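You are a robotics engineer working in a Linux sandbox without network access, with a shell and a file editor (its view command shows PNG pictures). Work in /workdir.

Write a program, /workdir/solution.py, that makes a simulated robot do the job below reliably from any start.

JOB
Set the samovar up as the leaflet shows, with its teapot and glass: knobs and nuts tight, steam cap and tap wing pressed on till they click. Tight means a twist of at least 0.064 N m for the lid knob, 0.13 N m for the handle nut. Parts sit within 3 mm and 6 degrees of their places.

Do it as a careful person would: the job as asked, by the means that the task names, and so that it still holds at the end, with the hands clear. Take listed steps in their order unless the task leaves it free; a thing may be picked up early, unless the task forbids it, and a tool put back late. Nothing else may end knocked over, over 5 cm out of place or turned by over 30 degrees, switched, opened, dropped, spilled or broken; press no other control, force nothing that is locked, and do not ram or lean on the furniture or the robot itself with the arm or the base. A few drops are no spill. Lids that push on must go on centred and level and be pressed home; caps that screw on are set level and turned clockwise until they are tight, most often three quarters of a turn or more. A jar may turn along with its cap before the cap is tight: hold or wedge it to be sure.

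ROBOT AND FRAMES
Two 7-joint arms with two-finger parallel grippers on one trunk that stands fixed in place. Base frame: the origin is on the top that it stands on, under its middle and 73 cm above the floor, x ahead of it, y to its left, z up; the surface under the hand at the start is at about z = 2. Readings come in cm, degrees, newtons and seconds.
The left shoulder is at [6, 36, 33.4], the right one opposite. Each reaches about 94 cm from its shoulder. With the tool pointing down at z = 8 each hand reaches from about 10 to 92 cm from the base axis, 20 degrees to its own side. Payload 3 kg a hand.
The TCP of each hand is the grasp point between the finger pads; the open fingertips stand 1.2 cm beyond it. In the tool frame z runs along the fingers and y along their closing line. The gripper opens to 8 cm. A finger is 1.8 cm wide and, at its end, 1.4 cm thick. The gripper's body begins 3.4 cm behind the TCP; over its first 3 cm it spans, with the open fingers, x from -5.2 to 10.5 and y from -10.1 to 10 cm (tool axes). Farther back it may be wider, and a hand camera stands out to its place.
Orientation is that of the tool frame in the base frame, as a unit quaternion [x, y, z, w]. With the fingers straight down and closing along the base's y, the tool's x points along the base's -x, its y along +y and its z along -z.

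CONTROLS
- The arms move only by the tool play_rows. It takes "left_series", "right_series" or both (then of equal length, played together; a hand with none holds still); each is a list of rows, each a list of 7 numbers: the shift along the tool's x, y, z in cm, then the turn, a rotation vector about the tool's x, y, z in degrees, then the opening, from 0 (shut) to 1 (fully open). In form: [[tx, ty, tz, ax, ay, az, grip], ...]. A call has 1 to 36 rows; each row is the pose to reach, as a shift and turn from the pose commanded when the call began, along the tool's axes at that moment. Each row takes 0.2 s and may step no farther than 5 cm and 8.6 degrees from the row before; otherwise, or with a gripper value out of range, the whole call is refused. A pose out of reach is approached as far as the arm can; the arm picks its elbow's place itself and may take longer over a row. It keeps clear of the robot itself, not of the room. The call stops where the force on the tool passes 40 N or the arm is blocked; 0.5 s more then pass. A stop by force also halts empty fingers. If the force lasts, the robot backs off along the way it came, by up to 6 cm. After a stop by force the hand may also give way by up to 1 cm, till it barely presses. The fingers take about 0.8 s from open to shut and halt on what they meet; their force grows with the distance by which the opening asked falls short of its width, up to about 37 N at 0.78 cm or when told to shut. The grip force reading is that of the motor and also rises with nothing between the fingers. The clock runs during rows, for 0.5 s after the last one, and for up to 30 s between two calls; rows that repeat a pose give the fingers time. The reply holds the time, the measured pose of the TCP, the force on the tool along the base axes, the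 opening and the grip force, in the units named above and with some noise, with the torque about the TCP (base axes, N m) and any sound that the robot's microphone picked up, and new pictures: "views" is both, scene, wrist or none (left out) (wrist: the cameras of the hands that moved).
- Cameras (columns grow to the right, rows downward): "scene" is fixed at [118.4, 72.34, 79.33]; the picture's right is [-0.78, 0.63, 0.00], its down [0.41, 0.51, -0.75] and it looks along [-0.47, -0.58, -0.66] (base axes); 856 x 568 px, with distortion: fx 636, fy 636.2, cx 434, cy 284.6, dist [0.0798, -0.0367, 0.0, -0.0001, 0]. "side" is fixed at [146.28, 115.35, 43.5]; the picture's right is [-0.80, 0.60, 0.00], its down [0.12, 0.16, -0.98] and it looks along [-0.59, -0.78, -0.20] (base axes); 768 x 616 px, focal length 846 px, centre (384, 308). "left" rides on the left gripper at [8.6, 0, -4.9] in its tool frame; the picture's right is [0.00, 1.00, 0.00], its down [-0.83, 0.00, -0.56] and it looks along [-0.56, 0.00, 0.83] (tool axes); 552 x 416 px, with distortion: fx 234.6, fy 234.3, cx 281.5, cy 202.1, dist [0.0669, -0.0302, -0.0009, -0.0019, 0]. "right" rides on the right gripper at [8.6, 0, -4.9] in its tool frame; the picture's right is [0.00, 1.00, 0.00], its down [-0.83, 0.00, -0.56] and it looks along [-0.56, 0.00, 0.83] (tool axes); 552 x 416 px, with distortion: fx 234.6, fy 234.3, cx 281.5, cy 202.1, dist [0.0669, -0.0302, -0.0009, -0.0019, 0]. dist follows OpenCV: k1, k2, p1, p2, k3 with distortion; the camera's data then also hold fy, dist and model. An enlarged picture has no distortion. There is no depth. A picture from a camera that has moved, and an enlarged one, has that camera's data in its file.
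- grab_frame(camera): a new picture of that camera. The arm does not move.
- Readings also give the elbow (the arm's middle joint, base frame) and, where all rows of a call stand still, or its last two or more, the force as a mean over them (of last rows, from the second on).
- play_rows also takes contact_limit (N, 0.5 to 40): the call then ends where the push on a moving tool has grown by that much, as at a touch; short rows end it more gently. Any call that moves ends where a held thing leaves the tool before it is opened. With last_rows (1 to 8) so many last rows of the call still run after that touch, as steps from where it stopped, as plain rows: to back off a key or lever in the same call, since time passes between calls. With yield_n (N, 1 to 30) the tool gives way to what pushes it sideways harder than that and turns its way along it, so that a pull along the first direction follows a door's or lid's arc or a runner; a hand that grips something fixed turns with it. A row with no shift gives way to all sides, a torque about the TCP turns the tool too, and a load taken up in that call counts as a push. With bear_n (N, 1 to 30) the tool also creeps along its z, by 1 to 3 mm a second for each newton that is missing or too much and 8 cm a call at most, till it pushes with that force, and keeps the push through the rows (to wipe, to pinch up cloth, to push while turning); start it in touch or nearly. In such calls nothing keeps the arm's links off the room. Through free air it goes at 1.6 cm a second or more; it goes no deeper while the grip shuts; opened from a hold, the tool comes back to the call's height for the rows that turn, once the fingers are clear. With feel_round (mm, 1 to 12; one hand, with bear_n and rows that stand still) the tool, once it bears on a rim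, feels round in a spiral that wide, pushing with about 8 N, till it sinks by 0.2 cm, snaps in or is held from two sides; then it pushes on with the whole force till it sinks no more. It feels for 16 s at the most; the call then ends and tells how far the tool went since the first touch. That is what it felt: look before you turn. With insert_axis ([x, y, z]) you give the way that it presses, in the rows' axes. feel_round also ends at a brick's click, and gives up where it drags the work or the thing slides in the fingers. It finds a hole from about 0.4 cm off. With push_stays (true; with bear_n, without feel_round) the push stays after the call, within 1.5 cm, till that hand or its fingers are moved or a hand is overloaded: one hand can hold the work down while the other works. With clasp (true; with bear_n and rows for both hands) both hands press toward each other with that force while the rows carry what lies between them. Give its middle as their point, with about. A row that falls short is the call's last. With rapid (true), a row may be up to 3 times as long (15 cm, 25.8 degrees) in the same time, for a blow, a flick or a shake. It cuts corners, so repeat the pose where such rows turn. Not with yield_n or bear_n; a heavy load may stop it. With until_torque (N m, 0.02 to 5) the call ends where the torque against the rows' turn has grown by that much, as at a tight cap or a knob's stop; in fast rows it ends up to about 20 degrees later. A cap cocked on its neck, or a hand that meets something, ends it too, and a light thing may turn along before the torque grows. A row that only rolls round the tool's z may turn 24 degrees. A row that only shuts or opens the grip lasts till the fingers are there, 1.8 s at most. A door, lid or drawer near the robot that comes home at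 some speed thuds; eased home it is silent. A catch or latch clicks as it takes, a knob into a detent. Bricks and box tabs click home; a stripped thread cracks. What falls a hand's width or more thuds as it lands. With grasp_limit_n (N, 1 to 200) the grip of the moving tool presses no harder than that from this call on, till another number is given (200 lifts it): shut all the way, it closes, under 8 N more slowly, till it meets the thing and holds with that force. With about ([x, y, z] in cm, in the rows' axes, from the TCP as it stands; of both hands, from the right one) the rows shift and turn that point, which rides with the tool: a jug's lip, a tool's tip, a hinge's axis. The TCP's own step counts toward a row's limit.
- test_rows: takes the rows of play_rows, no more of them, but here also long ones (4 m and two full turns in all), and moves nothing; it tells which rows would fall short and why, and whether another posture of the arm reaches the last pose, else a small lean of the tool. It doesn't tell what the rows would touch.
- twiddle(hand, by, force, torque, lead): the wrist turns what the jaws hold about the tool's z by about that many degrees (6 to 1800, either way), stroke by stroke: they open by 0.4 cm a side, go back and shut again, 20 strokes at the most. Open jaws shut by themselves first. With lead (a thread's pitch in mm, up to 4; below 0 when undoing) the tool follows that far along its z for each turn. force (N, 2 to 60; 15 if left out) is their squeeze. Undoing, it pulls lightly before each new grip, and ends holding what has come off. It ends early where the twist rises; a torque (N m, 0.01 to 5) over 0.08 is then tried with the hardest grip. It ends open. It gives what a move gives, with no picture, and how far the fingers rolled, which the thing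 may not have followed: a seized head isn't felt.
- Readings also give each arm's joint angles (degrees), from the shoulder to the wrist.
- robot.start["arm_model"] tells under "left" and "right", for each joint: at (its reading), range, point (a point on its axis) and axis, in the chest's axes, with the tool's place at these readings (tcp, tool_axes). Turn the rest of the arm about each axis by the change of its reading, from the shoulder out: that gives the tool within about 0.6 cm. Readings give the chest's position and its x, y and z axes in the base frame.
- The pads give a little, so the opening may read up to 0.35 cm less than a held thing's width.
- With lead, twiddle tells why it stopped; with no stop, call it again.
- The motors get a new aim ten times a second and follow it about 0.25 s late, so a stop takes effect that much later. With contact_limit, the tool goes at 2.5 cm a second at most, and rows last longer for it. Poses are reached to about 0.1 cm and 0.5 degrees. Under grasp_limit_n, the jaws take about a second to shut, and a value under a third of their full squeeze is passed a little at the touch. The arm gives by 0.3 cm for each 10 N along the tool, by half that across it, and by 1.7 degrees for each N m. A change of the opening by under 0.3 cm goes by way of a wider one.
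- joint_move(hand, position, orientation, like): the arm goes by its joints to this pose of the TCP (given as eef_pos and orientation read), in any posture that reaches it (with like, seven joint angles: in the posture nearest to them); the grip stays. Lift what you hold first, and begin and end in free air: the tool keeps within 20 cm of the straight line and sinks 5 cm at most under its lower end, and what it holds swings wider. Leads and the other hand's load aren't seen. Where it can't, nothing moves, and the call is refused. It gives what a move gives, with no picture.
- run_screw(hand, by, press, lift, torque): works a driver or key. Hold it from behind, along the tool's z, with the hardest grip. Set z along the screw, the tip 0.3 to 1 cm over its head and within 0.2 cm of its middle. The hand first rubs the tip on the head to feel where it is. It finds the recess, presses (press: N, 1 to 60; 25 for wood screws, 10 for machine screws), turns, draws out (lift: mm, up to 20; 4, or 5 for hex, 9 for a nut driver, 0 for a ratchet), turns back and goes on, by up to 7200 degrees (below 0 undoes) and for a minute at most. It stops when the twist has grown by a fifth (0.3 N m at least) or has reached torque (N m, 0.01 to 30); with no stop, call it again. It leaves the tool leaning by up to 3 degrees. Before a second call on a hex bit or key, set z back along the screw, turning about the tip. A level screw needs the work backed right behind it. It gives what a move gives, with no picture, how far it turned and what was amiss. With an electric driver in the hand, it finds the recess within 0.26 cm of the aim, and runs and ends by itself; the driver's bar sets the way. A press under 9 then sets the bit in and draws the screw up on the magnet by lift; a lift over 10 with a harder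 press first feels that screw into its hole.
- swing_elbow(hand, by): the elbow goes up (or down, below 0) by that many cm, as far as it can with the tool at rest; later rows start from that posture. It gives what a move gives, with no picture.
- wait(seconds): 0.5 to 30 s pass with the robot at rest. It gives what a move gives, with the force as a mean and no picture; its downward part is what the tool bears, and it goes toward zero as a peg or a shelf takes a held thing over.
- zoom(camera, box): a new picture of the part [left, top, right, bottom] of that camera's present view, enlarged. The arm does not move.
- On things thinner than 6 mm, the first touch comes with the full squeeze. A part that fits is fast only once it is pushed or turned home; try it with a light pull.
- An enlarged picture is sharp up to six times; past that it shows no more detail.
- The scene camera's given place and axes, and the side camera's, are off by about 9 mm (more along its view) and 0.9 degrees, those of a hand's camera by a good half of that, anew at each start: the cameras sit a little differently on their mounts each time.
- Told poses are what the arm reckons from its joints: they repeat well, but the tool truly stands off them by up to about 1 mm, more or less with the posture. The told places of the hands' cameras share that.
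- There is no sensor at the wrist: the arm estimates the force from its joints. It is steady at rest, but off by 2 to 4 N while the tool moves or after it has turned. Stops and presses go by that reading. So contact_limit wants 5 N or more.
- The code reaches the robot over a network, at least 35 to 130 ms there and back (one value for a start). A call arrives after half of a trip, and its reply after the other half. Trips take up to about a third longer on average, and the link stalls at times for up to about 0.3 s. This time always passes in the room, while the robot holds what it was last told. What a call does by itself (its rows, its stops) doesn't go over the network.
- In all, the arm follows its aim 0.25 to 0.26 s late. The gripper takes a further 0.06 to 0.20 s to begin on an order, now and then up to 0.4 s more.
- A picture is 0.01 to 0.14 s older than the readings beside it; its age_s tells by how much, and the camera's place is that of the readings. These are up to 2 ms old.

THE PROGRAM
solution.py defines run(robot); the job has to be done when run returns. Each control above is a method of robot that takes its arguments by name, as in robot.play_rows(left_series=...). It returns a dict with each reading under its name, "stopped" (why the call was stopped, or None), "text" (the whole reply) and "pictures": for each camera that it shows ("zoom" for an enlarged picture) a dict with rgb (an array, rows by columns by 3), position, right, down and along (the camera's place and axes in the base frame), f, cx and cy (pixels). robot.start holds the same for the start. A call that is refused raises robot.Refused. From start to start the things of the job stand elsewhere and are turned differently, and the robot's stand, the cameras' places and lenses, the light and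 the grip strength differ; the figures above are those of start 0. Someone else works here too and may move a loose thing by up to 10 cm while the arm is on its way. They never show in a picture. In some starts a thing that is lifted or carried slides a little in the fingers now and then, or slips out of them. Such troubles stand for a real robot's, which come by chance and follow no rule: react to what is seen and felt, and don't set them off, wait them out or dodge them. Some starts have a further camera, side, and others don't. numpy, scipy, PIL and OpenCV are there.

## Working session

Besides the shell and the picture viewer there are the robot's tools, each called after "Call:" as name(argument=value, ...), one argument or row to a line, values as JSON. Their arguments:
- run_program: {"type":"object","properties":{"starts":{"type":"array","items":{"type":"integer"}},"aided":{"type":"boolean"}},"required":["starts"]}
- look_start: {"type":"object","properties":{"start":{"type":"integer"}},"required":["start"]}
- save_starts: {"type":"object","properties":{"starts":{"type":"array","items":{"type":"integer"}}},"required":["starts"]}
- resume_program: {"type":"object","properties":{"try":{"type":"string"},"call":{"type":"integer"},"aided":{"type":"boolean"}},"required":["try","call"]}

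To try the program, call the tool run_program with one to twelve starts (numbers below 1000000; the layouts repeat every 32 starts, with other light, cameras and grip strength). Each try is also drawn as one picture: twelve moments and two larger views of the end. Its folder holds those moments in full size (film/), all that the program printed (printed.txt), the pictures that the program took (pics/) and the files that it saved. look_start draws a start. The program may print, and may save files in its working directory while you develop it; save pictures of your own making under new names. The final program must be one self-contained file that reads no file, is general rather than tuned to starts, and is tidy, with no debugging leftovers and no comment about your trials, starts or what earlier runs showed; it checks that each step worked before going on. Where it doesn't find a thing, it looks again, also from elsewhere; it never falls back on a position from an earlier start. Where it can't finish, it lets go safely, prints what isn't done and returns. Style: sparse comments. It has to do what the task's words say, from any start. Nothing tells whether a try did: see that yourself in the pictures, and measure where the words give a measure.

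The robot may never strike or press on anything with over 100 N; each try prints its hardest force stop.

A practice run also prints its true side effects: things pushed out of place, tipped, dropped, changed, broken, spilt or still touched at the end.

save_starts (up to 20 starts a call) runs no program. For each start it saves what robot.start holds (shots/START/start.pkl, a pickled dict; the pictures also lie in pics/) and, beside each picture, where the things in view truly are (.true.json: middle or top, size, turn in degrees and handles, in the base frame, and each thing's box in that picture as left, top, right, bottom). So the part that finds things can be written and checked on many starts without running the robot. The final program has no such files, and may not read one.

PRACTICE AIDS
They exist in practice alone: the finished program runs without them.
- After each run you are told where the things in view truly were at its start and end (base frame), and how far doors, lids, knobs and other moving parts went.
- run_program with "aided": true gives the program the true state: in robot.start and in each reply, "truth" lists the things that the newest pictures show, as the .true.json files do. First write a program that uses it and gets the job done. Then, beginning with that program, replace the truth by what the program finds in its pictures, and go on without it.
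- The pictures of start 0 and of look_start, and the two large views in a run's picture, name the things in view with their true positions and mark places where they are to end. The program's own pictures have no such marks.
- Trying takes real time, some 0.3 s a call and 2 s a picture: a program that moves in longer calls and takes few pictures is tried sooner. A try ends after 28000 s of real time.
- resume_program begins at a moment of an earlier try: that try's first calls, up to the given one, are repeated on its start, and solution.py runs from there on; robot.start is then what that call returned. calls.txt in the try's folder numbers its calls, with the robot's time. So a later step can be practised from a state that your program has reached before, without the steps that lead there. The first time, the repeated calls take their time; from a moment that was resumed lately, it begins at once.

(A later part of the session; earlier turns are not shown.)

```bash
cd /workdir; W=190 dev/sm 6151 13334 15373 16402 | grep -v "^[0-9|]* SCENE" | cut -c1-190; W=900 dev/lg 14345 | grep SCENE | head -1
```

```text
--6151
280|474 KNOCK lid knob [-0.90 9.20 0] 106 0 at [61.0, 7.6, 20.2] right [42.00 -42.00 42.00] ['_run_module_as_main', '_run_code', '<module>', 'run', 'install']
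280|474 KNOCK lid knob [0.90 -9.20 0] -106 0 at [61.9, -1.6, 20.2] right [42.00 -42.00 42.00] ['_run_module_as_main', '_run_code', '<module>', 'run', 'install']
281|478 KNOCK lid knob [-0.90 9.20 0] 106 0 at [61.0, 7.6, 20.2] left [61.00 -9.00 27.00] ['go', 'park', 'travel', 'reach', 'move']
281|478 KNOCK lid knob [0.90 -9.20 0] -106 0 at [61.9, -1.6, 20.2] left [61.00 -9.00 27.00] ['go', 'park', 'travel', 'reach', 'move']
282|480 KNOCK lid knob [-0.90 9.20 0] 106 0 at [61.0, 7.6, 20.2] left [61.00 -9.00 27.00] ['take', 'approach', 'go', 'park', 'travel']
282|480 KNOCK lid knob [0.90 -9.20 0] -106 0 at [61.9, -1.6, 20.2] left [61.00 -9.00 27.00] ['take', 'approach', 'go', 'park', 'travel']
283|481 KNOCK lid knob [-0.90 9.20 0] 106 0 at [61.0, 7.6, 20.2] left [61.00 -9.00 27.00] ['take', 'approach', 'go', 'park', 'travel']
283|481 KNOCK lid knob [0.90 -9.20 0] -106 0 at [61.9, -1.6, 20.2] left [61.00 -9.00 27.00] ['take', 'approach', 'go', 'park', 'travel']
284|485 KNOCK lid knob [-0.90 9.20 0] 106 0 at [61.0, 7.6, 20.2] left [42.00 56.00 42.00] ['go', 'park', 'travel', 'reach', 'move']
284|485 KNOCK lid knob [0.90 -9.20 0] -106 0 at [61.9, -1.6, 20.2] left [42.00 56.00 42.00] ['go', 'park', 'travel', 'reach', 'move']
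285|489 KNOCK lid knob [-0.90 9.20 0] 106 0 at [61.0, 7.6, 20.2] right [79.00 -18.00 10.00] ['approach', 'go', 'travel', 'reach', 'move']
285|489 KNOCK lid knob [0.90 -9.20 0] -106 0 at [61.9, -1.6, 20.2] right [79.00 -18.00 10.00] ['approach', 'go', 'travel', 'reach', 'move']
286|489 KNOCK lid knob [-0.90 9.20 0] 106 0 at [61.0, 7.6, 20.2] right [79.00 -18.00 10.00] ['install', 'carry_out', 'take', 'approach', 'view']
286|489 KNOCK lid knob [0.90 -9.20 0] -106 0 at [61.9, -1.6, 20.2] right [79.00 -18.00 10.00] ['install', 'carry_out', 'take', 'approach', 'view']
287|491 KNOCK lid knob [-0.90 9.20 0] 106 0 at [61.0, 7.6, 20.2] right [75.00 -12.00 8.00] ['approach', 'go', 'travel', 'reach', 'move']
287|491 KNOCK lid knob [0.90 -9.20 0] -106 0 at [61.9, -1.6, 20.2] right [75.00 -12.00 8.00] ['approach', 'go', 'travel', 'reach', 'move']
288|491 KNOCK lid knob [-0.90 9.20 0] 106 0 at [61.0, 7.6, 20.2] right [75.00 -12.00 8.00] ['install', 'carry_out', 'take', 'approach', 'view']
288|491 KNOCK lid knob [0.90 -9.20 0] -106 0 at [61.9, -1.6, 20.2] right [75.00 -12.00 8.00] ['install', 'carry_out', 'take', 'approach', 'view']
289|492 KNOCK lid knob [-0.90 9.20 0] 106 0 at [61.0, 7.6, 20.2] right [75.00 -12.00 8.00] ['carry_out', 'take', 'grip', 'reach', 'move']
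289|492 KNOCK lid knob [0.90 -9.20 0] -106 0 at [61.9, -1.6, 20.2] right [75.00 -12.00 8.00] ['carry_out', 'take', 'grip', 'reach', 'move']
290|495 KNOCK lid knob [-0.90 9.20 0] 106 0 at [61.0, 7.6, 20.2] right [74.00 -12.00 5.00] ['install', 'carry_out', 'take', 'grip', 'move']
290|495 KNOCK lid knob [0.90 -9.20 0] -106 0 at [61.9, -1.6, 20.2] right [74.00 -12.00 5.00] ['install', 'carry_out', 'take', 'grip', 'move']
291|496 KNOCK lid knob [-0.90 9.20 0] 106 0 at [61.0, 7.6, 20.2] right [74.00 -12.00 5.00] ['install', 'carry_out', 'take', 'grip', 'jaws']
291|496 KNOCK lid knob [0.90 -9.20 0] -106 0 at [61.9, -1.6, 20.2] right [74.00 -12.00 5.00] ['install', 'carry_out', 'take', 'grip', 'jaws']
292|498 KNOCK lid knob [-0.90 9.20 0] 106 0 at [61.0, 7.6, 20.2] right [74.00 -12.00 6.00] ['install', 'carry_out', 'fit_part', 'lift', 'move']
292|498 KNOCK lid knob [0.90 -9.20 0] -106 0 at [61.9, -1.6, 20.2] right [74.00 -12.00 6.00] ['install', 'carry_out', 'fit_part', 'lift', 'move']
293|504 KNOCK lid knob [-0.90 9.20 0] 106 0 at [61.0, 7.6, 20.2] right [57.00 19.00 25.00] ['approach', 'go', 'travel', 'reach', 'move']
293|504 KNOCK lid knob [0.90 -9.20 0] -106 0 at [61.9, -1.6, 20.2] right [57.00 19.00 25.00] ['approach', 'go', 'travel', 'reach', 'move']
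294|504 KNOCK lid knob [-0.90 9.20 0] 106 0 at [61.0, 7.6, 20.2] right [57.00 19.00 25.00] ['carry_out', 'fit_part', 'insert', 'approach', 'view']
294|504 KNOCK lid knob [0.90 -9.20 0] -106 0 at [61.9, -1.6, 20.2] right [57.00 19.00 25.00] ['carry_out', 'fit_part', 'insert', 'approach', 'view']
295|506 KNOCK lid knob [-0.90 9.20 0] 106 0 at [61.0, 7.6, 20.2] right [61.00 13.00 23.00] ['approach', 'go', 'travel', 'reach', 'move']
295|506 KNOCK lid knob [0.90 -9.20 0] -106 0 at [61.9, -1.6, 20.2] right [61.00 13.00 23.00] ['approach', 'go', 'travel', 'reach', 'move']
296|506 KNOCK lid knob [-0.90 9.20 0] 106 0 at [61.0, 7.6, 20.2] right [61.00 13.00 23.00] ['carry_out', 'fit_part', 'insert', 'approach', 'view']
296|506 KNOCK lid knob [0.90 -9.20 0] -106 0 at [61.9, -1.6, 20.2] right [61.00 13.00 23.00] ['carry_out', 'fit_part', 'insert', 'approach', 'view']
297|506 KNOCK lid knob [-0.90 9.20 0] 106 0 at [61.0, 7.6, 20.2] right [61.00 13.00 23.00] ['carry_out', 'fit_part', 'insert', 'measure_hold', 'view']
297|506 KNOCK lid knob [0.90 -9.20 0] -106 0 at [61.9, -1.6, 20.2] right [61.00 13.00 23.00] ['carry_out', 'fit_part', 'insert', 'measure_hold', 'view']
298|508 KNOCK lid knob [-0.90 9.20 0] 106 0 at [61.0, 7.6, 20.2] right [61.00 13.00 22.00] ['carry_out', 'fit_part', 'insert', 'reach', 'move']
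298|508 KNOCK lid knob [0.90 -9.20 0] -106 0 at [61.9, -1.6, 20.2] right [61.00 13.00 22.00] ['carry_out', 'fit_part', 'insert', 'reach', 'move']
299|509 KNOCK lid knob [-0.90 9.20 0] 106 0 at [61.0, 7.6, 20.2] right [61.00 13.00 22.00] ['carry_out', 'fit_part', 'insert', 'reach', 'move']
299|509 KNOCK lid knob [0.90 -9.20 0] -106 0 at [61.9, -1.6, 20.2] right [61.00 13.00 22.00] ['carry_out', 'fit_part', 'insert', 'reach', 'move']
300|513 KNOCK lid knob [-0.90 9.20 0] 106 0 at [61.0, 7.6, 20.2] right [61.00 13.00 19.00] ['carry_out', 'fit_part', 'insert', 'lower', 'move']
300|513 KNOCK lid knob [0.90 -9.20 0] -106 0 at [61.9, -1.6, 20.2] right [61.00 13.00 19.00] ['carry_out', 'fit_part', 'insert', 'lower', 'move']
301|517 KNOCK lid knob [-0.90 9.20 0] 106 0 at [61.0, 7.6, 20.2] right [61.00 13.00 16.00] ['carry_out', 'fit_part', 'insert', 'lower', 'move']
301|517 KNOCK lid knob [0.90 -9.20 0] -106 0 at [61.9, -1.6, 20.2] right [61.00 13.00 16.00] ['carry_out', 'fit_part', 'insert', 'lower', 'move']
302|518 KNOCK lid knob [-0.90 9.20 0] 106 0 at [61.0, 7.6, 20.2] right [61.00 13.00 16.00] ['carry_out', 'fit_part', 'insert', 'lower', 'move']
302|518 KNOCK lid knob [0.90 -9.20 0] -106 0 at [61.9, -1.6, 20.2] right [61.00 13.00 16.00] ['carry_out', 'fit_part', 'insert', 'lower', 'move']
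303|519 KNOCK lid knob [-0.90 9.20 0] 106 0 at [61.0, 7.6, 20.2] right [61.00 13.00 16.00] ['install', 'carry_out', 'fit_part', 'let_go', 'jaws']
303|519 KNOCK lid knob [0.90 -9.20 0] -106 0 at [61.9, -1.6, 20.2] right [61.00 13.00 16.00] ['install', 'carry_out', 'fit_part', 'let_go', 'jaws']
304|521 KNOCK lid knob [-0.90 9.20 0] 106 0 at [61.0, 7.6, 20.2] right [61.00 13.00 20.00] ['carry_out', 'fit_part', 'let_go', 'reach', 'move']
304|521 KNOCK lid knob [0.90 -9.20 0] -106 0 at [61.9, -1.6, 20.2] right [61.00 13.00 20.00] ['carry_out', 'fit_part', 'let_go', 'reach', 'move']
305|521 KNOCK lid knob [-0.90 9.20 0] 106 0 at [61.0, 7.6, 20.2] right [61.00 13.00 20.00] ['install', 'carry_out', 'fit_part', 'verify', 'view']
305|521 KNOCK lid knob [0.90 -9.20 0] -106 0 at [61.9, -1.6, 20.2] right [61.00 13.00 20.00] ['install', 'carry_out', 'fit_part', 'verify', 'view']
306|523 KNOCK lid knob [-0.90 9.20 0] 106 0 at [61.0, 7.6, 20.2] right [57.00 19.00 22.00] ['verify', 'go', 'travel', 'reach', 'move']
306|523 KNOCK lid knob [0.90 -9.20 0] -106 0 at [61.9, -1.6, 20.2] right [57.00 19.00 22.00] ['verify', 'go', 'travel', 'reach', 'move']
307|524 KNOCK lid knob [-0.90 9.20 0] 106 0 at [61.0, 7.6, 20.2] right [57.00 19.00 22.00] ['carry_out', 'fit_part', 'verify', 'go', 'travel']
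307|524 KNOCK lid knob [0.90 -9.20 0] -106 0 at [61.9, -1.6, 20.2] right [57.00 19.00 22.00] ['carry_out', 'fit_part', 'verify', 'go', 'travel']
308|526 KNOCK lid knob [-0.90 9.20 0] 106 0 at [61.0, 7.6, 20.2] right [57.00 19.00 22.00] ['verify', 'go', 'travel', 'reach', 'move']
308|526 KNOCK lid knob [0.90 -9.20 0] -106 0 at [61.9, -1.6, 20.2] right [57.00 19.00 22.00] ['verify', 'go', 'travel', 'reach', 'move']
309|526 KNOCK lid knob [-0.90 9.20 0] 106 0 at [61.0, 7.6, 20.2] right [57.00 19.00 22.00] ['install', 'carry_out', 'fit_part', 'verify', 'view']
309|526 KNOCK lid knob [0.90 -9.20 0] -106 0 at [61.9, -1.6, 20.2] right [57.00 19.00 22.00] ['install', 'carry_out', 'fit_part', 'verify', 'view']
310|527 KNOCK lid knob [-0.90 9.20 0] 106 0 at [61.0, 7.6, 20.2] right [57.00 19.00 22.00] ['_run_module_as_main', '_run_code', '<module>', 'run', 'install']
310|527 KNOCK lid knob [0.90 -9.20 0] -106 0 at [61.9, -1.6, 20.2] right [57.00 19.00 22.00] ['_run_module_as_main', '_run_code', '<module>', 'run', 'install']
311|530 KNOCK lid knob [-0.90 9.20 0] 106 0 at [61.0, 7.6, 20.2] right [57.00 19.00 22.00] ['approach', 'go', 'travel', 'reach', 'move']
311|530 KNOCK lid knob [0.90 -9.20 0] -106 0 at [61.9, -1.6, 20.2] right [57.00 19.00 22.00] ['approach', 'go', 'travel', 'reach', 'move']
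312|531 KNOCK lid knob [-0.90 9.20 0] 106 0 at [61.0, 7.6, 20.2] right [57.00 19.00 22.00] ['carry_out', 'take', 'approach', 'go', 'travel']
312|531 KNOCK lid knob [0.90 -9.20 0] -106 0 at [61.9, -1.6, 20.2] right [57.00 19.00 22.00] ['carry_out', 'take', 'approach', 'go', 'travel']
313|533 KNOCK lid knob [-0.90 9.20 0] 106 0 at [61.0, 7.6, 20.2] right [57.00 19.00 22.00] ['carry_out', 'take', 'approach', 'go', 'travel']
313|533 KNOCK lid knob [0.90 -9.20 0] -106 0 at [61.9, -1.6, 20.2] right [57.00 19.00 22.00] ['carry_out', 'take', 'approach', 'go', 'travel']
314|539 KNOCK lid knob [-0.90 9.20 0] 106 0 at [61.0, 7.6, 20.2] right [76.00 -44.00 10.00] ['approach', 'go', 'travel', 'reach', 'move']
314|539 KNOCK lid knob [0.90 -9.20 0] -106 0 at [61.9, -1.6, 20.2] right [76.00 -44.00 10.00] ['approach', 'go', 'travel', 'reach', 'move']
315|539 KNOCK lid knob [-0.90 9.20 0] 106 0 at [61.0, 7.6, 20.2] right [76.00 -44.00 10.00] ['install', 'carry_out', 'take', 'approach', 'view']
315|539 KNOCK lid knob [0.90 -9.20 0] -106 0 at [61.9, -1.6, 20.2] right [76.00 -44.00 10.00] ['install', 'carry_out', 'take', 'approach', 'view']
316|541 KNOCK lid knob [-0.90 9.20 0] 106 0 at [61.0, 7.6, 20.2] right [84.00 -45.00 9.00] ['approach', 'go', 'travel', 'reach', 'move']
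316|541 KNOCK lid knob [0.90 -9.20 0] -106 0 at [61.9, -1.6, 20.2] right [84.00 -45.00 9.00] ['approach', 'go', 'travel', 'reach', 'move']
317|541 KNOCK lid knob [-0.90 9.20 0] 106 0 at [61.0, 7.6, 20.2] right [84.00 -45.00 9.00] ['install', 'carry_out', 'take', 'approach', 'view']
317|541 KNOCK lid knob [0.90 -9.20 0] -106 0 at [61.9, -1.6, 20.2] right [84.00 -45.00 9.00] ['install', 'carry_out', 'take', 'approach', 'view']
318|542 KNOCK lid knob [-0.90 9.20 0] 106 0 at [61.0, 7.6, 20.2] right [84.00 -44.00 8.00] ['carry_out', 'take', 'grip', 'reach', 'move']
318|542 KNOCK lid knob [0.90 -9.20 0] -106 0 at [61.9, -1.6, 20.2] right [84.00 -44.00 8.00] ['carry_out', 'take', 'grip', 'reach', 'move']
319|545 KNOCK lid knob [-0.90 9.20 0] 106 0 at [61.0, 7.6, 20.2] right [84.00 -45.00 5.00] ['install', 'carry_out', 'take', 'grip', 'move']
319|545 KNOCK lid knob [0.90 -9.20 0] -106 0 at [61.9, -1.6, 20.2] right [84.00 -45.00 5.00] ['install', 'carry_out', 'take', 'grip', 'move']
320|546 KNOCK lid knob [-0.90 9.20 0] 106 0 at [61.0, 7.6, 20.2] right [84.00 -45.00 5.00] ['install', 'carry_out', 'take', 'grip', 'jaws']
320|546 KNOCK lid knob [0.90 -9.20 0] -106 0 at [61.9, -1.6, 20.2] right [84.00 -45.00 5.00] ['install', 'carry_out', 'take', 'grip', 'jaws']
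321|548 KNOCK lid knob [-0.90 9.20 0] 106 0 at [61.0, 7.6, 20.2] right [84.00 -45.00 6.00] ['install', 'carry_out', 'fit_part', 'lift', 'move']
321|548 KNOCK lid knob [0.90 -9.20 0] -106 0 at [61.9, -1.6, 20.2] right [84.00 -45.00 6.00] ['install', 'carry_out', 'fit_part', 'lift', 'move']
322|549 KNOCK lid knob [-0.90 9.20 0] 106 0 at [61.0, 7.6, 20.2] right [84.00 -45.00 7.00] ['approach', 'go', 'travel', 'reach', 'move']
322|549 KNOCK lid knob [0.90 -9.20 0] -106 0 at [61.9, -1.6, 20.2] right [84.00 -45.00 7.00] ['approach', 'go', 'travel', 'reach', 'move']
323|551 KNOCK lid knob [-0.90 9.20 0] 106 0 at [61.0, 7.6, 20.2] right [84.00 -45.00 7.00] ['fit_part', 'insert', 'approach', 'go', 'travel']
323|551 KNOCK lid knob [0.90 -9.20 0] -106 0 at [61.9, -1.6, 20.2] right [84.00 -45.00 7.00] ['fit_part', 'insert', 'approach', 'go', 'travel']
324|556 KNOCK lid knob [-0.90 9.20 0] 106 0 at [61.0, 7.6, 20.2] right [67.00 -2.00 25.00] ['approach', 'go', 'travel', 'reach', 'move']
324|556 KNOCK lid knob [0.90 -9.20 0] -106 0 at [61.9, -1.6, 20.2] right [67.00 -2.00 25.00] ['approach', 'go', 'travel', 'reach', 'move']
325|556 KNOCK lid knob [-0.90 9.20 0] 106 0 at [61.0, 7.6, 20.2] right [67.00 -2.00 25.00] ['carry_out', 'fit_part', 'insert', 'approach', 'view']
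325|556 KNOCK lid knob [0.90 -9.20 0] -106 0 at [61.9, -1.6, 20.2] right [67.00 -2.00 25.00] ['carry_out', 'fit_part', 'insert', 'approach', 'view']
326|558 KNOCK lid knob [-0.90 9.20 0] 106 0 at [61.0, 7.6, 20.2] right [63.00 -7.00 23.00] ['approach', 'go', 'travel', 'reach', 'move']
326|558 KNOCK lid knob [0.90 -9.20 0] -106 0 at [61.9, -1.6, 20.2] right [63.00 -7.00 23.00] ['approach', 'go', 'travel', 'reach', 'move']
327|558 KNOCK lid knob [-0.90 9.20 0] 106 0 at [61.0, 7.6, 20.2] right [63.00 -7.00 23.00] ['carry_out', 'fit_part', 'insert', 'approach', 'view']
327|558 KNOCK lid knob [0.90 -9.20 0] -106 0 at [61.9, -1.6, 20.2] right [63.00 -7.00 23.00] ['carry_out', 'fit_part', 'insert', 'approach', 'view']
328|558 KNOCK lid knob [-0.90 9.20 0] 106 0 at [61.0, 7.6, 20.2] right [63.00 -7.00 23.00] ['carry_out', 'fit_part', 'insert', 'measure_hold', 'view']
328|558 KNOCK lid knob [0.90 -9.20 0] -106 0 at [61.9, -1.6, 20.2] right [63.00 -7.00 23.00] ['carry_out', 'fit_part', 'insert', 'measure_hold', 'view']
329|560 KNOCK lid knob [-0.90 9.20 0] 106 0 at [61.0, 7.6, 20.2] right [62.00 -7.00 22.00] ['carry_out', 'fit_part', 'insert', 'reach', 'move']
329|560 KNOCK lid knob [0.90 -9.20 0] -106 0 at [61.9, -1.6, 20.2] right [62.00 -7.00 22.00] ['carry_out', 'fit_part', 'insert', 'reach', 'move']
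330|561 KNOCK lid knob [-0.90 9.20 0] 106 0 at [61.0, 7.6, 20.2] right [62.00 -7.00 22.00] ['carry_out', 'fit_part', 'insert', 'reach', 'move']
330|561 KNOCK lid knob [0.90 -9.20 0] -106 0 at [61.9, -1.6, 20.2] right [62.00 -7.00 22.00] ['carry_out', 'fit_part', 'insert', 'reach', 'move']
331|568 KNOCK lid knob [-0.90 9.20 0] 106 0 at [61.0, 7.6, 20.2] right [62.00 -7.00 16.00] ['carry_out', 'fit_part', 'insert', 'lower', 'move']
331|568 KNOCK lid knob [0.90 -9.20 0] -106 0 at [61.9, -1.6, 20.2] right [62.00 -7.00 16.00] ['carry_out', 'fit_part', 'insert', 'lower', 'move']
332|570 KNOCK lid knob [-0.90 9.20 0] 106 0 at [61.0, 7.6, 20.2] right [62.00 -7.00 16.00] ['carry_out', 'fit_part', 'insert', 'lower', 'move']
< truncated lines 107-6471 >
... KNOCK handle nut [3.50 20.10 0] 165 0 at [61.6, 15.1, 18.7] left [76.00 22.00 13.00] ['approach', 'go', 'travel', 'reach', 'move']
800|1663 KNOCK lid knob [1.30 9.10 0] 139 0 at [60.6, 9.6, 20.2] left [76.00 22.00 13.00] ['install', 'carry_out', 'take', 'approach', 'view']
800|1663 KNOCK handle nut [-3.50 -20.10 0] -165 0 at [58.1, -5.0, 18.7] left [76.00 22.00 13.00] ['install', 'carry_out', 'take', 'approach', 'view']
800|1663 KNOCK lid knob [-1.30 -9.10 0] -139 0 at [59.3, 0.5, 20.2] left [76.00 22.00 13.00] ['install', 'carry_out', 'take', 'approach', 'view']
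800|1663 KNOCK handle nut [3.50 20.10 0] 165 0 at [61.6, 15.1, 18.7] left [76.00 22.00 13.00] ['install', 'carry_out', 'take', 'approach', 'view']
801|1665 KNOCK lid knob [1.30 9.10 0] 139 0 at [60.6, 9.6, 20.2] left [76.00 22.00 13.00] ['carry_out', 'take', 'grip', 'reach', 'move']
801|1665 KNOCK handle nut [-3.50 -20.10 0] -165 0 at [58.1, -5.0, 18.7] left [76.00 22.00 13.00] ['carry_out', 'take', 'grip', 'reach', 'move']
801|1665 KNOCK lid knob [-1.30 -9.10 0] -139 0 at [59.3, 0.5, 20.2] left [76.00 22.00 13.00] ['carry_out', 'take', 'grip', 'reach', 'move']
801|1665 KNOCK handle nut [3.50 20.10 0] 165 0 at [61.6, 15.1, 18.7] left [76.00 22.00 13.00] ['carry_out', 'take', 'grip', 'reach', 'move']
802|1668 KNOCK lid knob [1.30 9.10 0] 139 0 at [60.6, 9.6, 20.2] left [74.00 22.00 9.00] ['install', 'carry_out', 'take', 'grip', 'move']
802|1668 KNOCK handle nut [-3.50 -20.10 0] -165 0 at [58.1, -5.0, 18.7] left [74.00 22.00 9.00] ['install', 'carry_out', 'take', 'grip', 'move']
802|1668 KNOCK lid knob [-1.30 -9.10 0] -139 0 at [59.3, 0.5, 20.2] left [74.00 22.00 9.00] ['install', 'carry_out', 'take', 'grip', 'move']
802|1668 KNOCK handle nut [3.50 20.10 0] 165 0 at [61.6, 15.1, 18.7] left [74.00 22.00 9.00] ['install', 'carry_out', 'take', 'grip', 'move']
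803|1669 KNOCK lid knob [1.30 9.10 0] 139 0 at [60.6, 9.6, 20.2] left [74.00 22.00 9.00] ['install', 'carry_out', 'take', 'grip', 'jaws']
803|1669 KNOCK handle nut [-3.50 -20.10 0] -165 0 at [58.1, -5.0, 18.7] left [74.00 22.00 9.00] ['install', 'carry_out', 'take', 'grip', 'jaws']
803|1669 KNOCK lid knob [-1.30 -9.10 0] -139 0 at [59.3, 0.5, 20.2] left [74.00 22.00 9.00] ['install', 'carry_out', 'take', 'grip', 'jaws']
803|1669 KNOCK handle nut [3.50 20.10 0] 165 0 at [61.6, 15.1, 18.7] left [74.00 22.00 9.00] ['install', 'carry_out', 'take', 'grip', 'jaws']
804|1671 KNOCK lid knob [1.30 9.10 0] 139 0 at [60.6, 9.6, 20.2] left [74.00 22.00 11.00] ['install', 'carry_out', 'fit_part', 'lift', 'move']
804|1671 KNOCK handle nut [-3.50 -20.10 0] -165 0 at [58.1, -5.0, 18.7] left [74.00 22.00 11.00] ['install', 'carry_out', 'fit_part', 'lift', 'move']
804|1671 KNOCK lid knob [-1.30 -9.10 0] -139 0 at [59.3, 0.5, 20.2] left [74.00 22.00 11.00] ['install', 'carry_out', 'fit_part', 'lift', 'move']
804|1671 KNOCK handle nut [3.50 20.10 0] 165 0 at [61.6, 15.1, 18.7] left [74.00 22.00 11.00] ['install', 'carry_out', 'fit_part', 'lift', 'move']
805|1674 KNOCK lid knob [1.30 9.10 0] 139 0 at [60.6, 9.6, 20.2] left [71.00 20.00 17.00] ['approach', 'go', 'travel', 'reach', 'move']
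805|1674 KNOCK handle nut [-3.50 -20.10 0] -165 0 at [58.1, -5.0, 18.7] left [71.00 20.00 17.00] ['approach', 'go', 'travel', 'reach', 'move']
805|1674 KNOCK lid knob [-1.30 -9.10 0] -139 0 at [59.3, 0.5, 20.2] left [71.00 20.00 17.00] ['approach', 'go', 'travel', 'reach', 'move']
805|1674 KNOCK handle nut [3.50 20.10 0] 165 0 at [61.6, 15.1, 18.7] left [71.00 20.00 17.00] ['approach', 'go', 'travel', 'reach', 'move']
806|1674 KNOCK lid knob [1.30 9.10 0] 139 0 at [60.6, 9.6, 20.2] left [71.00 20.00 17.00] ['carry_out', 'fit_part', 'insert', 'approach', 'view']
806|1674 KNOCK handle nut [-3.50 -20.10 0] -165 0 at [58.1, -5.0, 18.7] left [71.00 20.00 17.00] ['carry_out', 'fit_part', 'insert', 'approach', 'view']
806|1674 KNOCK lid knob [-1.30 -9.10 0] -139 0 at [59.3, 0.5, 20.2] left [71.00 20.00 17.00] ['carry_out', 'fit_part', 'insert', 'approach', 'view']
806|1674 KNOCK handle nut [3.50 20.10 0] 165 0 at [61.6, 15.1, 18.7] left [71.00 20.00 17.00] ['carry_out', 'fit_part', 'insert', 'approach', 'view']
807|1676 KNOCK lid knob [1.30 9.10 0] 139 0 at [60.6, 9.6, 20.2] left [75.00 9.00 21.00] ['approach', 'go', 'travel', 'reach', 'move']
807|1676 KNOCK handle nut [-3.50 -20.10 0] -165 0 at [58.1, -5.0, 18.7] left [75.00 9.00 21.00] ['approach', 'go', 'travel', 'reach', 'move']
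807|1676 KNOCK lid knob [-1.30 -9.10 0] -139 0 at [59.3, 0.5, 20.2] left [75.00 9.00 21.00] ['approach', 'go', 'travel', 'reach', 'move']
807|1676 KNOCK handle nut [3.50 20.10 0] 165 0 at [61.6, 15.1, 18.7] left [75.00 9.00 21.00] ['approach', 'go', 'travel', 'reach', 'move']
808|1677 KNOCK lid knob [1.30 9.10 0] 139 0 at [60.6, 9.6, 20.2] left [75.00 9.00 21.00] ['fit_part', 'insert', 'approach', 'go', 'travel']
808|1677 KNOCK handle nut [-3.50 -20.10 0] -165 0 at [58.1, -5.0, 18.7] left [75.00 9.00 21.00] ['fit_part', 'insert', 'approach', 'go', 'travel']
808|1677 KNOCK lid knob [-1.30 -9.10 0] -139 0 at [59.3, 0.5, 20.2] left [75.00 9.00 21.00] ['fit_part', 'insert', 'approach', 'go', 'travel']
808|1677 KNOCK handle nut [3.50 20.10 0] 165 0 at [61.6, 15.1, 18.7] left [75.00 9.00 21.00] ['fit_part', 'insert', 'approach', 'go', 'travel']
809|1679 KNOCK lid knob [1.30 9.10 0] 139 0 at [60.6, 9.6, 20.2] left [75.00 9.00 15.00] ['approach', 'go', 'travel', 'reach', 'move']
809|1679 KNOCK handle nut [-3.50 -20.10 0] -165 0 at [58.1, -5.0, 18.7] left [75.00 9.00 15.00] ['approach', 'go', 'travel', 'reach', 'move']
809|1679 KNOCK lid knob [-1.30 -9.10 0] -139 0 at [59.3, 0.5, 20.2] left [75.00 9.00 15.00] ['approach', 'go', 'travel', 'reach', 'move']
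809|1679 KNOCK handle nut [3.50 20.10 0] 165 0 at [61.6, 15.1, 18.7] left [75.00 9.00 15.00] ['approach', 'go', 'travel', 'reach', 'move']
810|1679 KNOCK lid knob [1.30 9.10 0] 139 0 at [60.6, 9.6, 20.2] left [75.00 9.00 15.00] ['carry_out', 'fit_part', 'insert', 'approach', 'view']
810|1679 KNOCK handle nut [-3.50 -20.10 0] -165 0 at [58.1, -5.0, 18.7] left [75.00 9.00 15.00] ['carry_out', 'fit_part', 'insert', 'approach', 'view']
810|1679 KNOCK lid knob [-1.30 -9.10 0] -139 0 at [59.3, 0.5, 20.2] left [75.00 9.00 15.00] ['carry_out', 'fit_part', 'insert', 'approach', 'view']
810|1679 KNOCK handle nut [3.50 20.10 0] 165 0 at [61.6, 15.1, 18.7] left [75.00 9.00 15.00] ['carry_out', 'fit_part', 'insert', 'approach', 'view']
811|1679 KNOCK lid knob [1.30 9.10 0] 139 0 at [60.6, 9.6, 20.2] left [75.00 9.00 15.00] ['carry_out', 'fit_part', 'insert', 'measure_hold', 'view']
811|1679 KNOCK handle nut [-3.50 -20.10 0] -165 0 at [58.1, -5.0, 18.7] left [75.00 9.00 15.00] ['carry_out', 'fit_part', 'insert', 'measure_hold', 'view']
811|1679 KNOCK lid knob [-1.30 -9.10 0] -139 0 at [59.3, 0.5, 20.2] left [75.00 9.00 15.00] ['carry_out', 'fit_part', 'insert', 'measure_hold', 'view']
811|1679 KNOCK handle nut [3.50 20.10 0] 165 0 at [61.6, 15.1, 18.7] left [75.00 9.00 15.00] ['carry_out', 'fit_part', 'insert', 'measure_hold', 'view']
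812|1681 KNOCK lid knob [1.30 9.10 0] 139 0 at [60.6, 9.6, 20.2] left [75.00 9.00 14.00] ['carry_out', 'fit_part', 'insert', 'reach', 'move']
812|1681 KNOCK handle nut [-3.50 -20.10 0] -165 0 at [58.1, -5.0, 18.7] left [75.00 9.00 14.00] ['carry_out', 'fit_part', 'insert', 'reach', 'move']
812|1681 KNOCK lid knob [-1.30 -9.10 0] -139 0 at [59.3, 0.5, 20.2] left [75.00 9.00 14.00] ['carry_out', 'fit_part', 'insert', 'reach', 'move']
812|1681 KNOCK handle nut [3.50 20.10 0] 165 0 at [61.6, 15.1, 18.7] left [75.00 9.00 14.00] ['carry_out', 'fit_part', 'insert', 'reach', 'move']
813|1682 KNOCK lid knob [1.30 9.10 0] 139 0 at [60.6, 9.6, 20.2] left [75.00 9.00 14.00] ['carry_out', 'fit_part', 'insert', 'reach', 'move']
813|1682 KNOCK handle nut [-3.50 -20.10 0] -165 0 at [58.1, -5.0, 18.7] left [75.00 9.00 14.00] ['carry_out', 'fit_part', 'insert', 'reach', 'move']
813|1682 KNOCK lid knob [-1.30 -9.10 0] -139 0 at [59.3, 0.5, 20.2] left [75.00 9.00 14.00] ['carry_out', 'fit_part', 'insert', 'reach', 'move']
813|1682 KNOCK handle nut [3.50 20.10 0] 165 0 at [61.6, 15.1, 18.7] left [75.00 9.00 14.00] ['carry_out', 'fit_part', 'insert', 'reach', 'move']
814|1687 KNOCK lid knob [1.30 9.10 0] 139 0 at [60.6, 9.6, 20.2] left [75.00 8.00 10.00] ['carry_out', 'fit_part', 'insert', 'lower', 'move']
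814|1687 KNOCK handle nut [-3.50 -20.10 0] -165 0 at [58.1, -5.0, 18.7] left [75.00 8.00 10.00] ['carry_out', 'fit_part', 'insert', 'lower', 'move']
814|1687 KNOCK lid knob [-1.30 -9.10 0] -139 0 at [59.3, 0.5, 20.2] left [75.00 8.00 10.00] ['carry_out', 'fit_part', 'insert', 'lower', 'move']
814|1687 KNOCK handle nut [3.50 20.10 0] 165 0 at [61.6, 15.1, 18.7] left [75.00 8.00 10.00] ['carry_out', 'fit_part', 'insert', 'lower', 'move']
815|1688 KNOCK lid knob [1.30 9.10 0] 139 0 at [60.6, 9.6, 20.2] left [75.00 8.00 10.00] ['install', 'carry_out', 'fit_part', 'let_go', 'jaws']
815|1688 KNOCK handle nut [-3.50 -20.10 0] -165 0 at [58.1, -5.0, 18.7] left [75.00 8.00 10.00] ['install', 'carry_out', 'fit_part', 'let_go', 'jaws']
815|1688 KNOCK lid knob [-1.30 -9.10 0] -139 0 at [59.3, 0.5, 20.2] left [75.00 8.00 10.00] ['install', 'carry_out', 'fit_part', 'let_go', 'jaws']
815|1688 KNOCK handle nut [3.50 20.10 0] 165 0 at [61.6, 15.1, 18.7] left [75.00 8.00 10.00] ['install', 'carry_out', 'fit_part', 'let_go', 'jaws']
816|1689 KNOCK lid knob [1.30 9.10 0] 139 0 at [60.6, 9.6, 20.2] left [75.00 8.00 14.00] ['carry_out', 'fit_part', 'let_go', 'reach', 'move']
816|1689 KNOCK handle nut [-3.50 -20.10 0] -165 0 at [58.1, -5.0, 18.7] left [75.00 8.00 14.00] ['carry_out', 'fit_part', 'let_go', 'reach', 'move']
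816|1689 KNOCK lid knob [-1.30 -9.10 0] -139 0 at [59.3, 0.5, 20.2] left [75.00 8.00 14.00] ['carry_out', 'fit_part', 'let_go', 'reach', 'move']
816|1689 KNOCK handle nut [3.50 20.10 0] 165 0 at [61.6, 15.1, 18.7] left [75.00 8.00 14.00] ['carry_out', 'fit_part', 'let_go', 'reach', 'move']
817|1689 KNOCK lid knob [1.30 9.10 0] 139 0 at [60.6, 9.6, 20.2] left [75.00 8.00 14.00] ['install', 'carry_out', 'fit_part', 'verify', 'view']
817|1689 KNOCK handle nut [-3.50 -20.10 0] -165 0 at [58.1, -5.0, 18.7] left [75.00 8.00 14.00] ['install', 'carry_out', 'fit_part', 'verify', 'view']
817|1689 KNOCK lid knob [-1.30 -9.10 0] -139 0 at [59.3, 0.5, 20.2] left [75.00 8.00 14.00] ['install', 'carry_out', 'fit_part', 'verify', 'view']
817|1689 KNOCK handle nut [3.50 20.10 0] 165 0 at [61.6, 15.1, 18.7] left [75.00 8.00 14.00] ['install', 'carry_out', 'fit_part', 'verify', 'view']
818|1691 KNOCK lid knob [1.30 9.10 0] 139 0 at [60.6, 9.6, 20.2] left [75.00 8.00 14.00] ['verify', 'go', 'travel', 'reach', 'move']
818|1691 KNOCK handle nut [-3.50 -20.10 0] -165 0 at [58.1, -5.0, 18.7] left [75.00 8.00 14.00] ['verify', 'go', 'travel', 'reach', 'move']
818|1691 KNOCK lid knob [-1.30 -9.10 0] -139 0 at [59.3, 0.5, 20.2] left [75.00 8.00 14.00] ['verify', 'go', 'travel', 'reach', 'move']
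818|1691 KNOCK handle nut [3.50 20.10 0] 165 0 at [61.6, 15.1, 18.7] left [75.00 8.00 14.00] ['verify', 'go', 'travel', 'reach', 'move']
819|1692 KNOCK lid knob [1.30 9.10 0] 139 0 at [60.6, 9.6, 20.2] left [75.00 9.00 14.00] ['carry_out', 'fit_part', 'verify', 'go', 'travel']
819|1692 KNOCK handle nut [-3.50 -20.10 0] -165 0 at [58.1, -5.0, 18.7] left [75.00 9.00 14.00] ['carry_out', 'fit_part', 'verify', 'go', 'travel']
819|1692 KNOCK lid knob [-1.30 -9.10 0] -139 0 at [59.3, 0.5, 20.2] left [75.00 9.00 14.00] ['carry_out', 'fit_part', 'verify', 'go', 'travel']
819|1692 KNOCK handle nut [3.50 20.10 0] 165 0 at [61.6, 15.1, 18.7] left [75.00 9.00 14.00] ['carry_out', 'fit_part', 'verify', 'go', 'travel']
820|1694 KNOCK lid knob [1.30 9.10 0] 139 0 at [60.6, 9.6, 20.2] left [68.00 10.00 20.00] ['verify', 'go', 'travel', 'reach', 'move']
820|1694 KNOCK handle nut [-3.50 -20.10 0] -165 0 at [58.1, -5.0, 18.7] left [68.00 10.00 20.00] ['verify', 'go', 'travel', 'reach', 'move']
820|1694 KNOCK lid knob [-1.30 -9.10 0] -139 0 at [59.3, 0.5, 20.2] left [68.00 10.00 20.00] ['verify', 'go', 'travel', 'reach', 'move']
820|1694 KNOCK handle nut [3.50 20.10 0] 165 0 at [61.6, 15.1, 18.7] left [68.00 10.00 20.00] ['verify', 'go', 'travel', 'reach', 'move']
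821|1694 KNOCK lid knob [1.30 9.10 0] 139 0 at [60.6, 9.6, 20.2] left [68.00 10.00 20.00] ['install', 'carry_out', 'fit_part', 'verify', 'view']
821|1694 KNOCK handle nut [-3.50 -20.10 0] -165 0 at [58.1, -5.0, 18.7] left [68.00 10.00 20.00] ['install', 'carry_out', 'fit_part', 'verify', 'view']
821|1694 KNOCK lid knob [-1.30 -9.10 0] -139 0 at [59.3, 0.5, 20.2] left [68.00 10.00 20.00] ['install', 'carry_out', 'fit_part', 'verify', 'view']
821|1694 KNOCK handle nut [3.50 20.10 0] 165 0 at [61.6, 15.1, 18.7] left [68.00 10.00 20.00] ['install', 'carry_out', 'fit_part', 'verify', 'view']
821|1694 PRINT The samovar is set up.
822|1696 KNOCK lid knob [1.30 9.10 0] 139 0 at [60.6, 9.6, 20.2] left [68.00 10.00 33.00] ['withdraw', 'park', 'travel', 'reach', 'move']
822|1696 KNOCK handle nut [-3.50 -20.10 0] -165 0 at [58.1, -5.0, 18.7] left [68.00 10.00 33.00] ['withdraw', 'park', 'travel', 'reach', 'move']
822|1696 KNOCK lid knob [-1.30 -9.10 0] -139 0 at [59.3, 0.5, 20.2] left [68.00 10.00 33.00] ['withdraw', 'park', 'travel', 'reach', 'move']
822|1696 KNOCK handle nut [3.50 20.10 0] 165 0 at [61.6, 15.1, 18.7] left [68.00 10.00 33.00] ['withdraw', 'park', 'travel', 'reach', 'move']
823|1698 KNOCK lid knob [1.30 9.10 0] 139 0 at [60.6, 9.6, 20.2] left [68.00 10.00 33.00] ['<module>', 'run', 'withdraw', 'park', 'travel']
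823|1698 KNOCK handle nut [-3.50 -20.10 0] -165 0 at [58.1, -5.0, 18.7] left [68.00 10.00 33.00] ['<module>', 'run', 'withdraw', 'park', 'travel']
823|1698 KNOCK lid knob [-1.30 -9.10 0] -139 0 at [59.3, 0.5, 20.2] left [68.00 10.00 33.00] ['<module>', 'run', 'withdraw', 'park', 'travel']
823|1698 KNOCK handle nut [3.50 20.10 0] 165 0 at [61.6, 15.1, 18.7] left [68.00 10.00 33.00] ['<module>', 'run', 'withdraw', 'park', 'travel']
824|1702 KNOCK lid knob [1.30 9.10 0] 139 0 at [60.6, 9.6, 20.2] left [42.00 56.00 42.00] ['withdraw', 'park', 'travel', 'reach', 'move']
824|1702 KNOCK handle nut [-3.50 -20.10 0] -165 0 at [58.1, -5.0, 18.7] left [42.00 56.00 42.00] ['withdraw', 'park', 'travel', 'reach', 'move']
824|1702 KNOCK lid knob [-1.30 -9.10 0] -139 0 at [59.3, 0.5, 20.2] left [42.00 56.00 42.00] ['withdraw', 'park', 'travel', 'reach', 'move']
824|1702 KNOCK handle nut [3.50 20.10 0] 165 0 at [61.6, 15.1, 18.7] left [42.00 56.00 42.00] ['withdraw', 'park', 'travel', 'reach', 'move']
824|1702 END
73|58 SCENE peg mat 0 (69,-24), cup mat 0 (69,34), body 63 (68,4), teapot 88 (61,39), lid 87 (53,-24) t8, tube 70 (41,56) t8, potlid 109 (76,37), glass 96 (86,47), holder 89 (85,29), crown 84 (49,6), strainer 81 (50,19), grip 112 (85,-15), grip 111 (77,-8), knob 101 (64,-9), knob 100 (78,-29), nut 98 (70,-17), nut 95 (49,-12), spindle 91 (48,36), wing 89 (85,20), cap 86 (83,-2) LACKS [] cpu 37.55
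```

```bash
cd /workdir; for d in runs/041_*; do sed -i -E '/KNOCK (lid knob|handle nut|handle grip) \[-?[0-9.]+ -?(9|8|19|20)\.[0-9]+ -?0.00\]/d' $d/log.txt; done; W=150 dev/sm 6151 13334 15373 16402 | grep -v "SCENE" | cut -c1-140 | head -42; W=110 dev/lg 11265 6 | grep -E "PLAN|KNOCK|PRINT|replan|fault" | head -7
```

```text
--6151
338|576 nut stage [67.00 -20.69 2.80] t0 right cost 3.27 pitch -7 w 1.86 yaw 0 90
400|706   ! play_rows [60.70 12.00 19.32] thud None 
470|882 KNOCK samovar lid [-0.20 0.30 0] 0 0 at [61.4, 3.4, 19.2] right [61.00 12.00 19.00] ['run', 'install', 'carry_out', 'fit_part', 'tig
486|925 KNOCK fire tube [0.00 0.40 0] 1 0 at [61.5, 3.4, 15.3] right [61.00 12.00 19.00] ['run', 'install', 'carry_out', 'fit_part', 'tighte
505|972 KNOCK samovar body [-0.10 0.40 0] 2 0 at [56.5, 2.9, 10.4] right [61.00 12.00 19.00] ['run', 'install', 'carry_out', 'fit_part', 'ti
524|1003 PRINT the nut is not where it was; looking again
598|1099 SURVEY LACKS []
598|1099 nut stage [67.00 -21.69 2.80] t0 right cost 4.20 pitch 7 w 1.86 yaw 70 90
664|1270 KNOCK handle nut [-6.30 1.40 15.20] -26 0 at [60.3, 13.6, 18.7] right [53.00 20.00 25.00] ['_run_module_as_main', '_run_code', '<mo
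664|1270 KNOCK handle nut [6.30 -1.40 -15.20] 26 0 at [66.6, 12.2, 3.5] right [53.00 20.00 25.00] ['_run_module_as_main', '_run_code', '<mod
664|1270 nut stage [51.00 -14.69 2.00] t0 left cost 6.42 pitch -22 w 1.86 yaw -149 -225
764|1514 wing stage [66.00 -20.69 2.80] t0 right cost 8.57 pitch -30 w 1.90 yaw 81 90
830|1620 REVIEW [0.05 -0.13 15.75 0 0 -2.81] 0.47 v194
--13334
204|340 KNOCK samovar lid [0.00 0 0] 4 0 at [63.3, 6.9, 19.2] right [63.00 2.00 21.00] ['<module>', 'run', 'install', 'carry_out', 'fit_part
211|348 knob stage [67.20 -20.58 3.75] t90 right cost 25.10 pitch -112 w 1.90 yaw 5 180
229|384 knob stage [60.09 -19.67 2.87] t5 right cost 8.55 pitch 60 w 1.90 yaw 0 -45
433|874 body stage [60.43 7.31 2.00] t0 left cost 8.85 pitch -20 w 5.44 yaw -125 -119
446|931 KNOCK fire tube [-2.50 0.40 0] 6 0 at [60.8, 7.4, 15.3] left [75.00 13.00 4.00] ['run', 'install', 'carry_out', 'slide', 'move']
446|931 KNOCK samovar lid [-2.40 0.50 0] 6 0 at [60.9, 7.4, 19.2] left [75.00 13.00 4.00] ['run', 'install', 'carry_out', 'slide', 'move']
446|931 KNOCK handle grip [-1.40 0.40 0] 6 0 at [61.0, -2.9, 15.8] left [75.00 13.00 4.00] ['run', 'install', 'carry_out', 'slide', 'move']
446|931 KNOCK handle grip [-3.70 0.50 0] 6 0 at [60.6, 17.5, 15.8] left [75.00 13.00 4.00] ['run', 'install', 'carry_out', 'slide', 'move']
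446|931 KNOCK handle nut [-1.50 0.40 0] 7 0 at [60.9, -2.9, 18.7] left [75.00 13.00 4.00] ['run', 'install', 'carry_out', 'slide', 'move']
446|931 KNOCK handle nut [-3.60 0.40 -0.20] -137 0 at [60.7, 17.5, 18.7] left [75.00 13.00 4.00] ['run', 'install', 'carry_out', 'slide', 'm
446|931 slid [0.21 0.31 -0.18 -0.51 0.40 -0.47] [11.80 -3.10 -1.90] 5.38 expect [60.43 7.31] 0.59
506|989 SURVEY LACKS []
533|1048 body stage [63.70 7.03 2.00] t0 left cost 8.58 pitch -20 w 5.44 yaw -119 -126
541|1092 KNOCK fire tube [1.80 -0.30 0] -5 0 at [62.6, 7.1, 15.3] left [77.00 12.00 4.00] ['run', 'install', 'carry_out', 'slide', 'move']
541|1092 KNOCK samovar lid [1.70 -0.20 0] -5 0 at [62.6, 7.2, 19.2] left [77.00 12.00 4.00] ['run', 'install', 'carry_out', 'slide', 'move']
541|1092 KNOCK handle grip [0.80 -0.20 0] -5 0 at [61.8, -3.1, 15.8] left [77.00 12.00 4.00] ['run', 'install', 'carry_out', 'slide', 'move'
541|1092 KNOCK handle grip [2.70 -0.30 0] -5 0 at [63.3, 17.2, 15.8] left [77.00 12.00 4.00] ['run', 'install', 'carry_out', 'slide', 'move'
541|1092 KNOCK tap spindle [1.70 -1.10 -0.20] -5 0 at [72.5, 6.3, 11.8] left [77.00 12.00 4.00] ['run', 'install', 'carry_out', 'slide', 'mo
541|1092 KNOCK handle nut [0.90 -0.20 0] -6 0 at [61.8, -3.1, 18.7] left [77.00 12.00 4.00] ['run', 'install', 'carry_out', 'slide', 'move']
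541|1092 KNOCK handle nut [2.60 -0.30 0] -6 0 at [63.3, 17.2, 18.7] left [77.00 12.00 4.00] ['run', 'install', 'carry_out', 'slide', 'move']
541|1092 slid [-0.29 -1.33 0.12 -0.38 -0.35 -1.40] [-1.30 -2.10 2.80] 5.38 expect [63.70 7.03] -6.15
596|1150 SURVEY LACKS []
630|1218 REVIEW [0.15 0.15 15.75 0 0 0.19] 0.41 v197
786|1466 PRINT The samovar is set up.
789|1474 END
--15373
281|487 KNOCK handle grip [-10.30 -4.40 -11.80] 145 0 at [49.1, -14.5, 4.0] right [63.00 -16.00 22.00] ['_run_module_as_main', '_run_code', 
312|568 PLAN teapot stage [47.00 -27.67 2.00] t0 left cost 0.90 pitch 0 w 5.20 yaw 5 0 cpu 76
332|618 PLAN glass stage [50.00 28.33 2.00] t0 left cost 1.40 pitch 0 w 4.40 yaw 0 -180 cpu 92
350|668 PLAN teapot stage [57.00 -30.67 2.80] t0 right cost 3.48 pitch 0 w 5.20 yaw 9 179 cpu 120
366|729 PLAN teapot stage [47.00 -38.67 2.00] t0 right cost 2.84 pitch 0 w 5.20 yaw 110 -45 cpu 142
379|774 PLAN teapot stage [58.00 -30.67 2.80] t0 right cost 2.91 pitch 0 w 5.20 yaw -34 135 cpu 166
392|822 PLAN teapot stage [47.00 -39.67 2.00] t0 right cost 2.52 pitch 0 w 5.20 yaw 124 -45 cpu 188
405|867 PLAN teapot stage [47.00 -18.67 2.00] t0 right cost 2.87 pitch 0 w 5.20 yaw -15 135 cpu 209
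```

```bash
cd /workdir; W=165 dev/lc 6151 356 400 | grep -v KNOCK; W=165 dev/lc 6151 401 524 | grep -v KNOCK | awk 'NR<=3 || NR%12==0' | head -8;  W=165 dev/lg 6151 | grep -E " 40 N|passe|over " | head -3; cd dev; cat lv.py | head -30 | cut -c1-220; grep -n "def state" -A5 *.py | head -8 | cut -c1-200
```

```text
357|609 measure nut [-0.05 0 0.02 0 0 -0.04] at [66.99 -20.69 2.82] tilt 2.26 sup [0.34 0.38] [66, 73, 50] v99,100
360|614 took [-0.01 -0.01 -0.03 0.32 0.16 -0.04] gap -0.09 f [-0.10 -1.20 0.30]
365|626 mate body [0.03 -0.08 0] 0.04 sup 0.48 v101,102
366|626 hold 0.02 [-0.07 0 -0.11 0.11 -0.51 0] gap 1.77 sup 0.45 v103
369|630 lower [0 -0.02 1.13 0.23 0.07 0.02] f [-1.50 0.30 2.40] gap 1.75 True
370|632 lower [0.01 -0.06 1.13 0.14 0 0.02] f [0.40 -0.10 0.30] gap 1.75 True
371|649   ! play_rows [60.43 12.95 20.23] the right tool went since the first touch: [-0.2, -0.15, -0.03]
372|650 lower [0.02 -0.01 1.07 -0.63 -0.31 -0.07] f [0.00 -0.10 1.10] gap 1.75 True
374|652 hooked grip 0.61 0.17 v104
378|656 mate body [0.04 -0.09 0] -0.28 sup 0.60 v105,106
379|656 hold 0 [-0.02 -0.01 -0.03 0.01 -0.20 0] gap 1.75 sup 0.45 v107
382|661 lower [0.09 -0.05 1.12 -0.10 -0.10 0.14] f [0.50 0 -0.20] gap 1.75 True
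383|663 lower [0.10 -0.05 1.12 -0.28 -0.23 0.14] f [-0.90 -1.10 0.60] gap 1.75 True
384|680   ! play_rows [60.64 13.02 20.28] the right tool went since the first touch: [0.06, -0.05, 0.02]
385|681 lower [0.01 0.11 1.11 -0.51 -0.70 0.14] f [-0.60 1.40 1.50] gap 1.75 True
387|683 hooked grip 0.60 0.15 v108
391|687 mate body [0 -0.01 0] -0.12 sup 0.60 v109,110
392|687 hold -0.03 [-0.01 -0.01 -0.01 -0.05 0.25 0] gap 1.75 sup 0.45 v111
395|692 lower [0.05 0.05 1.12 -0.05 0.15 0.16] f [-0.90 0.70 0.70] gap 1.75 True
396|694 lower [0.06 -0.01 1.12 -0.23 0.01 -0.07] f [0.30 1.40 0.60] gap 1.75 True
397|701   ! play_rows [60.67 11.95 19.67] the right tool went since the first touch: [0.16, -1.07, -0.58]  2 (right hand): it sank and bears again, or is held from t
398|703 lower [-0.01 -0.14 0.17 -0.23 0.01 -0.07] f [0.50 0 0.70] gap 1.75 True
399|704 lower [0 -0.09 0.17 -0.23 0.01 -0.07] f [0.60 -0.70 0.90] gap 1.75 True
400|706   ! play_rows [60.70 12.00 19.32] thud None 
507|977   ! twiddle [60.89 11.72 18.72] None the jaws are shut, and hold nothing 0.0
507|977 tighten -5.00 15.00 2130.00 the jaws are shut, and hold nothing 0 [-0.70 -1.60 1.00]
513|983 measure nut [0.01 -0.01 0.24 3.31 -1.07 -0.01] at [60.90 11.81 18.04] tilt 3.48 sup [0.23 0.30] [0, 0, 0] v112,113
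352|603   ! play_rows [66.95 -20.73 4.24] None  1 (right hand): the force on the tool passed its limit at 40 N (the readings are from after the stop)
# python lv.py RUN_DIR_GLOB i j k ... : montage of logged views with the fitted things drawn
from dbg import *
def load(d):
    V={}; f=open(d+'/views.pkl','rb')
    while True:
        try: k,i,x=pickle.load(f)
        except Exception: return V
        if k=='view': V[i]=x
        elif i in V: V[i]['things']+=x
def rundir(a): return sorted(glob.glob('/workdir/runs/'+('*_start%s'%a if a.isdigit() else a)))[-1]
if __name__=='__main__':
    args=[a for a in sys.argv[1:] if '=' not in a]; o=dict(a.split('=') for a in sys.argv[1:] if '=' in a)
    ims=[]; labels=[]
    for a in args:
        if ':' in a: d,a=a.split(':'); V=load(rundir(d))
        for i in (range(int(a.split('-')[0]),int(a.split('-')[1])+1) if '-' in a else [int(a)]):
            v=logview(V[i]); things=[] if 'raw' in o else [(SHAPES[n],T) for n,T in V[i]['scene']] if 'scene' in o else v.things
            ims.append(draw(v,things,k=float(o.get('k',1)),spacing=7,gamma=float(o.get('g',.6)))); labels.append('%s:%d'%(d,i))
    mont(ims,int(o.get('c',min(len(ims),3))),'/workdir/v/a.png',float(o.get('s',.75)),labels)
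dbg.py:44:def state(d,k):
dbg.py-45-    G['robot']=FakeRobot(); return _U(open('%s/state%d.pkl'%(d,k),'rb')).load()[0]
```

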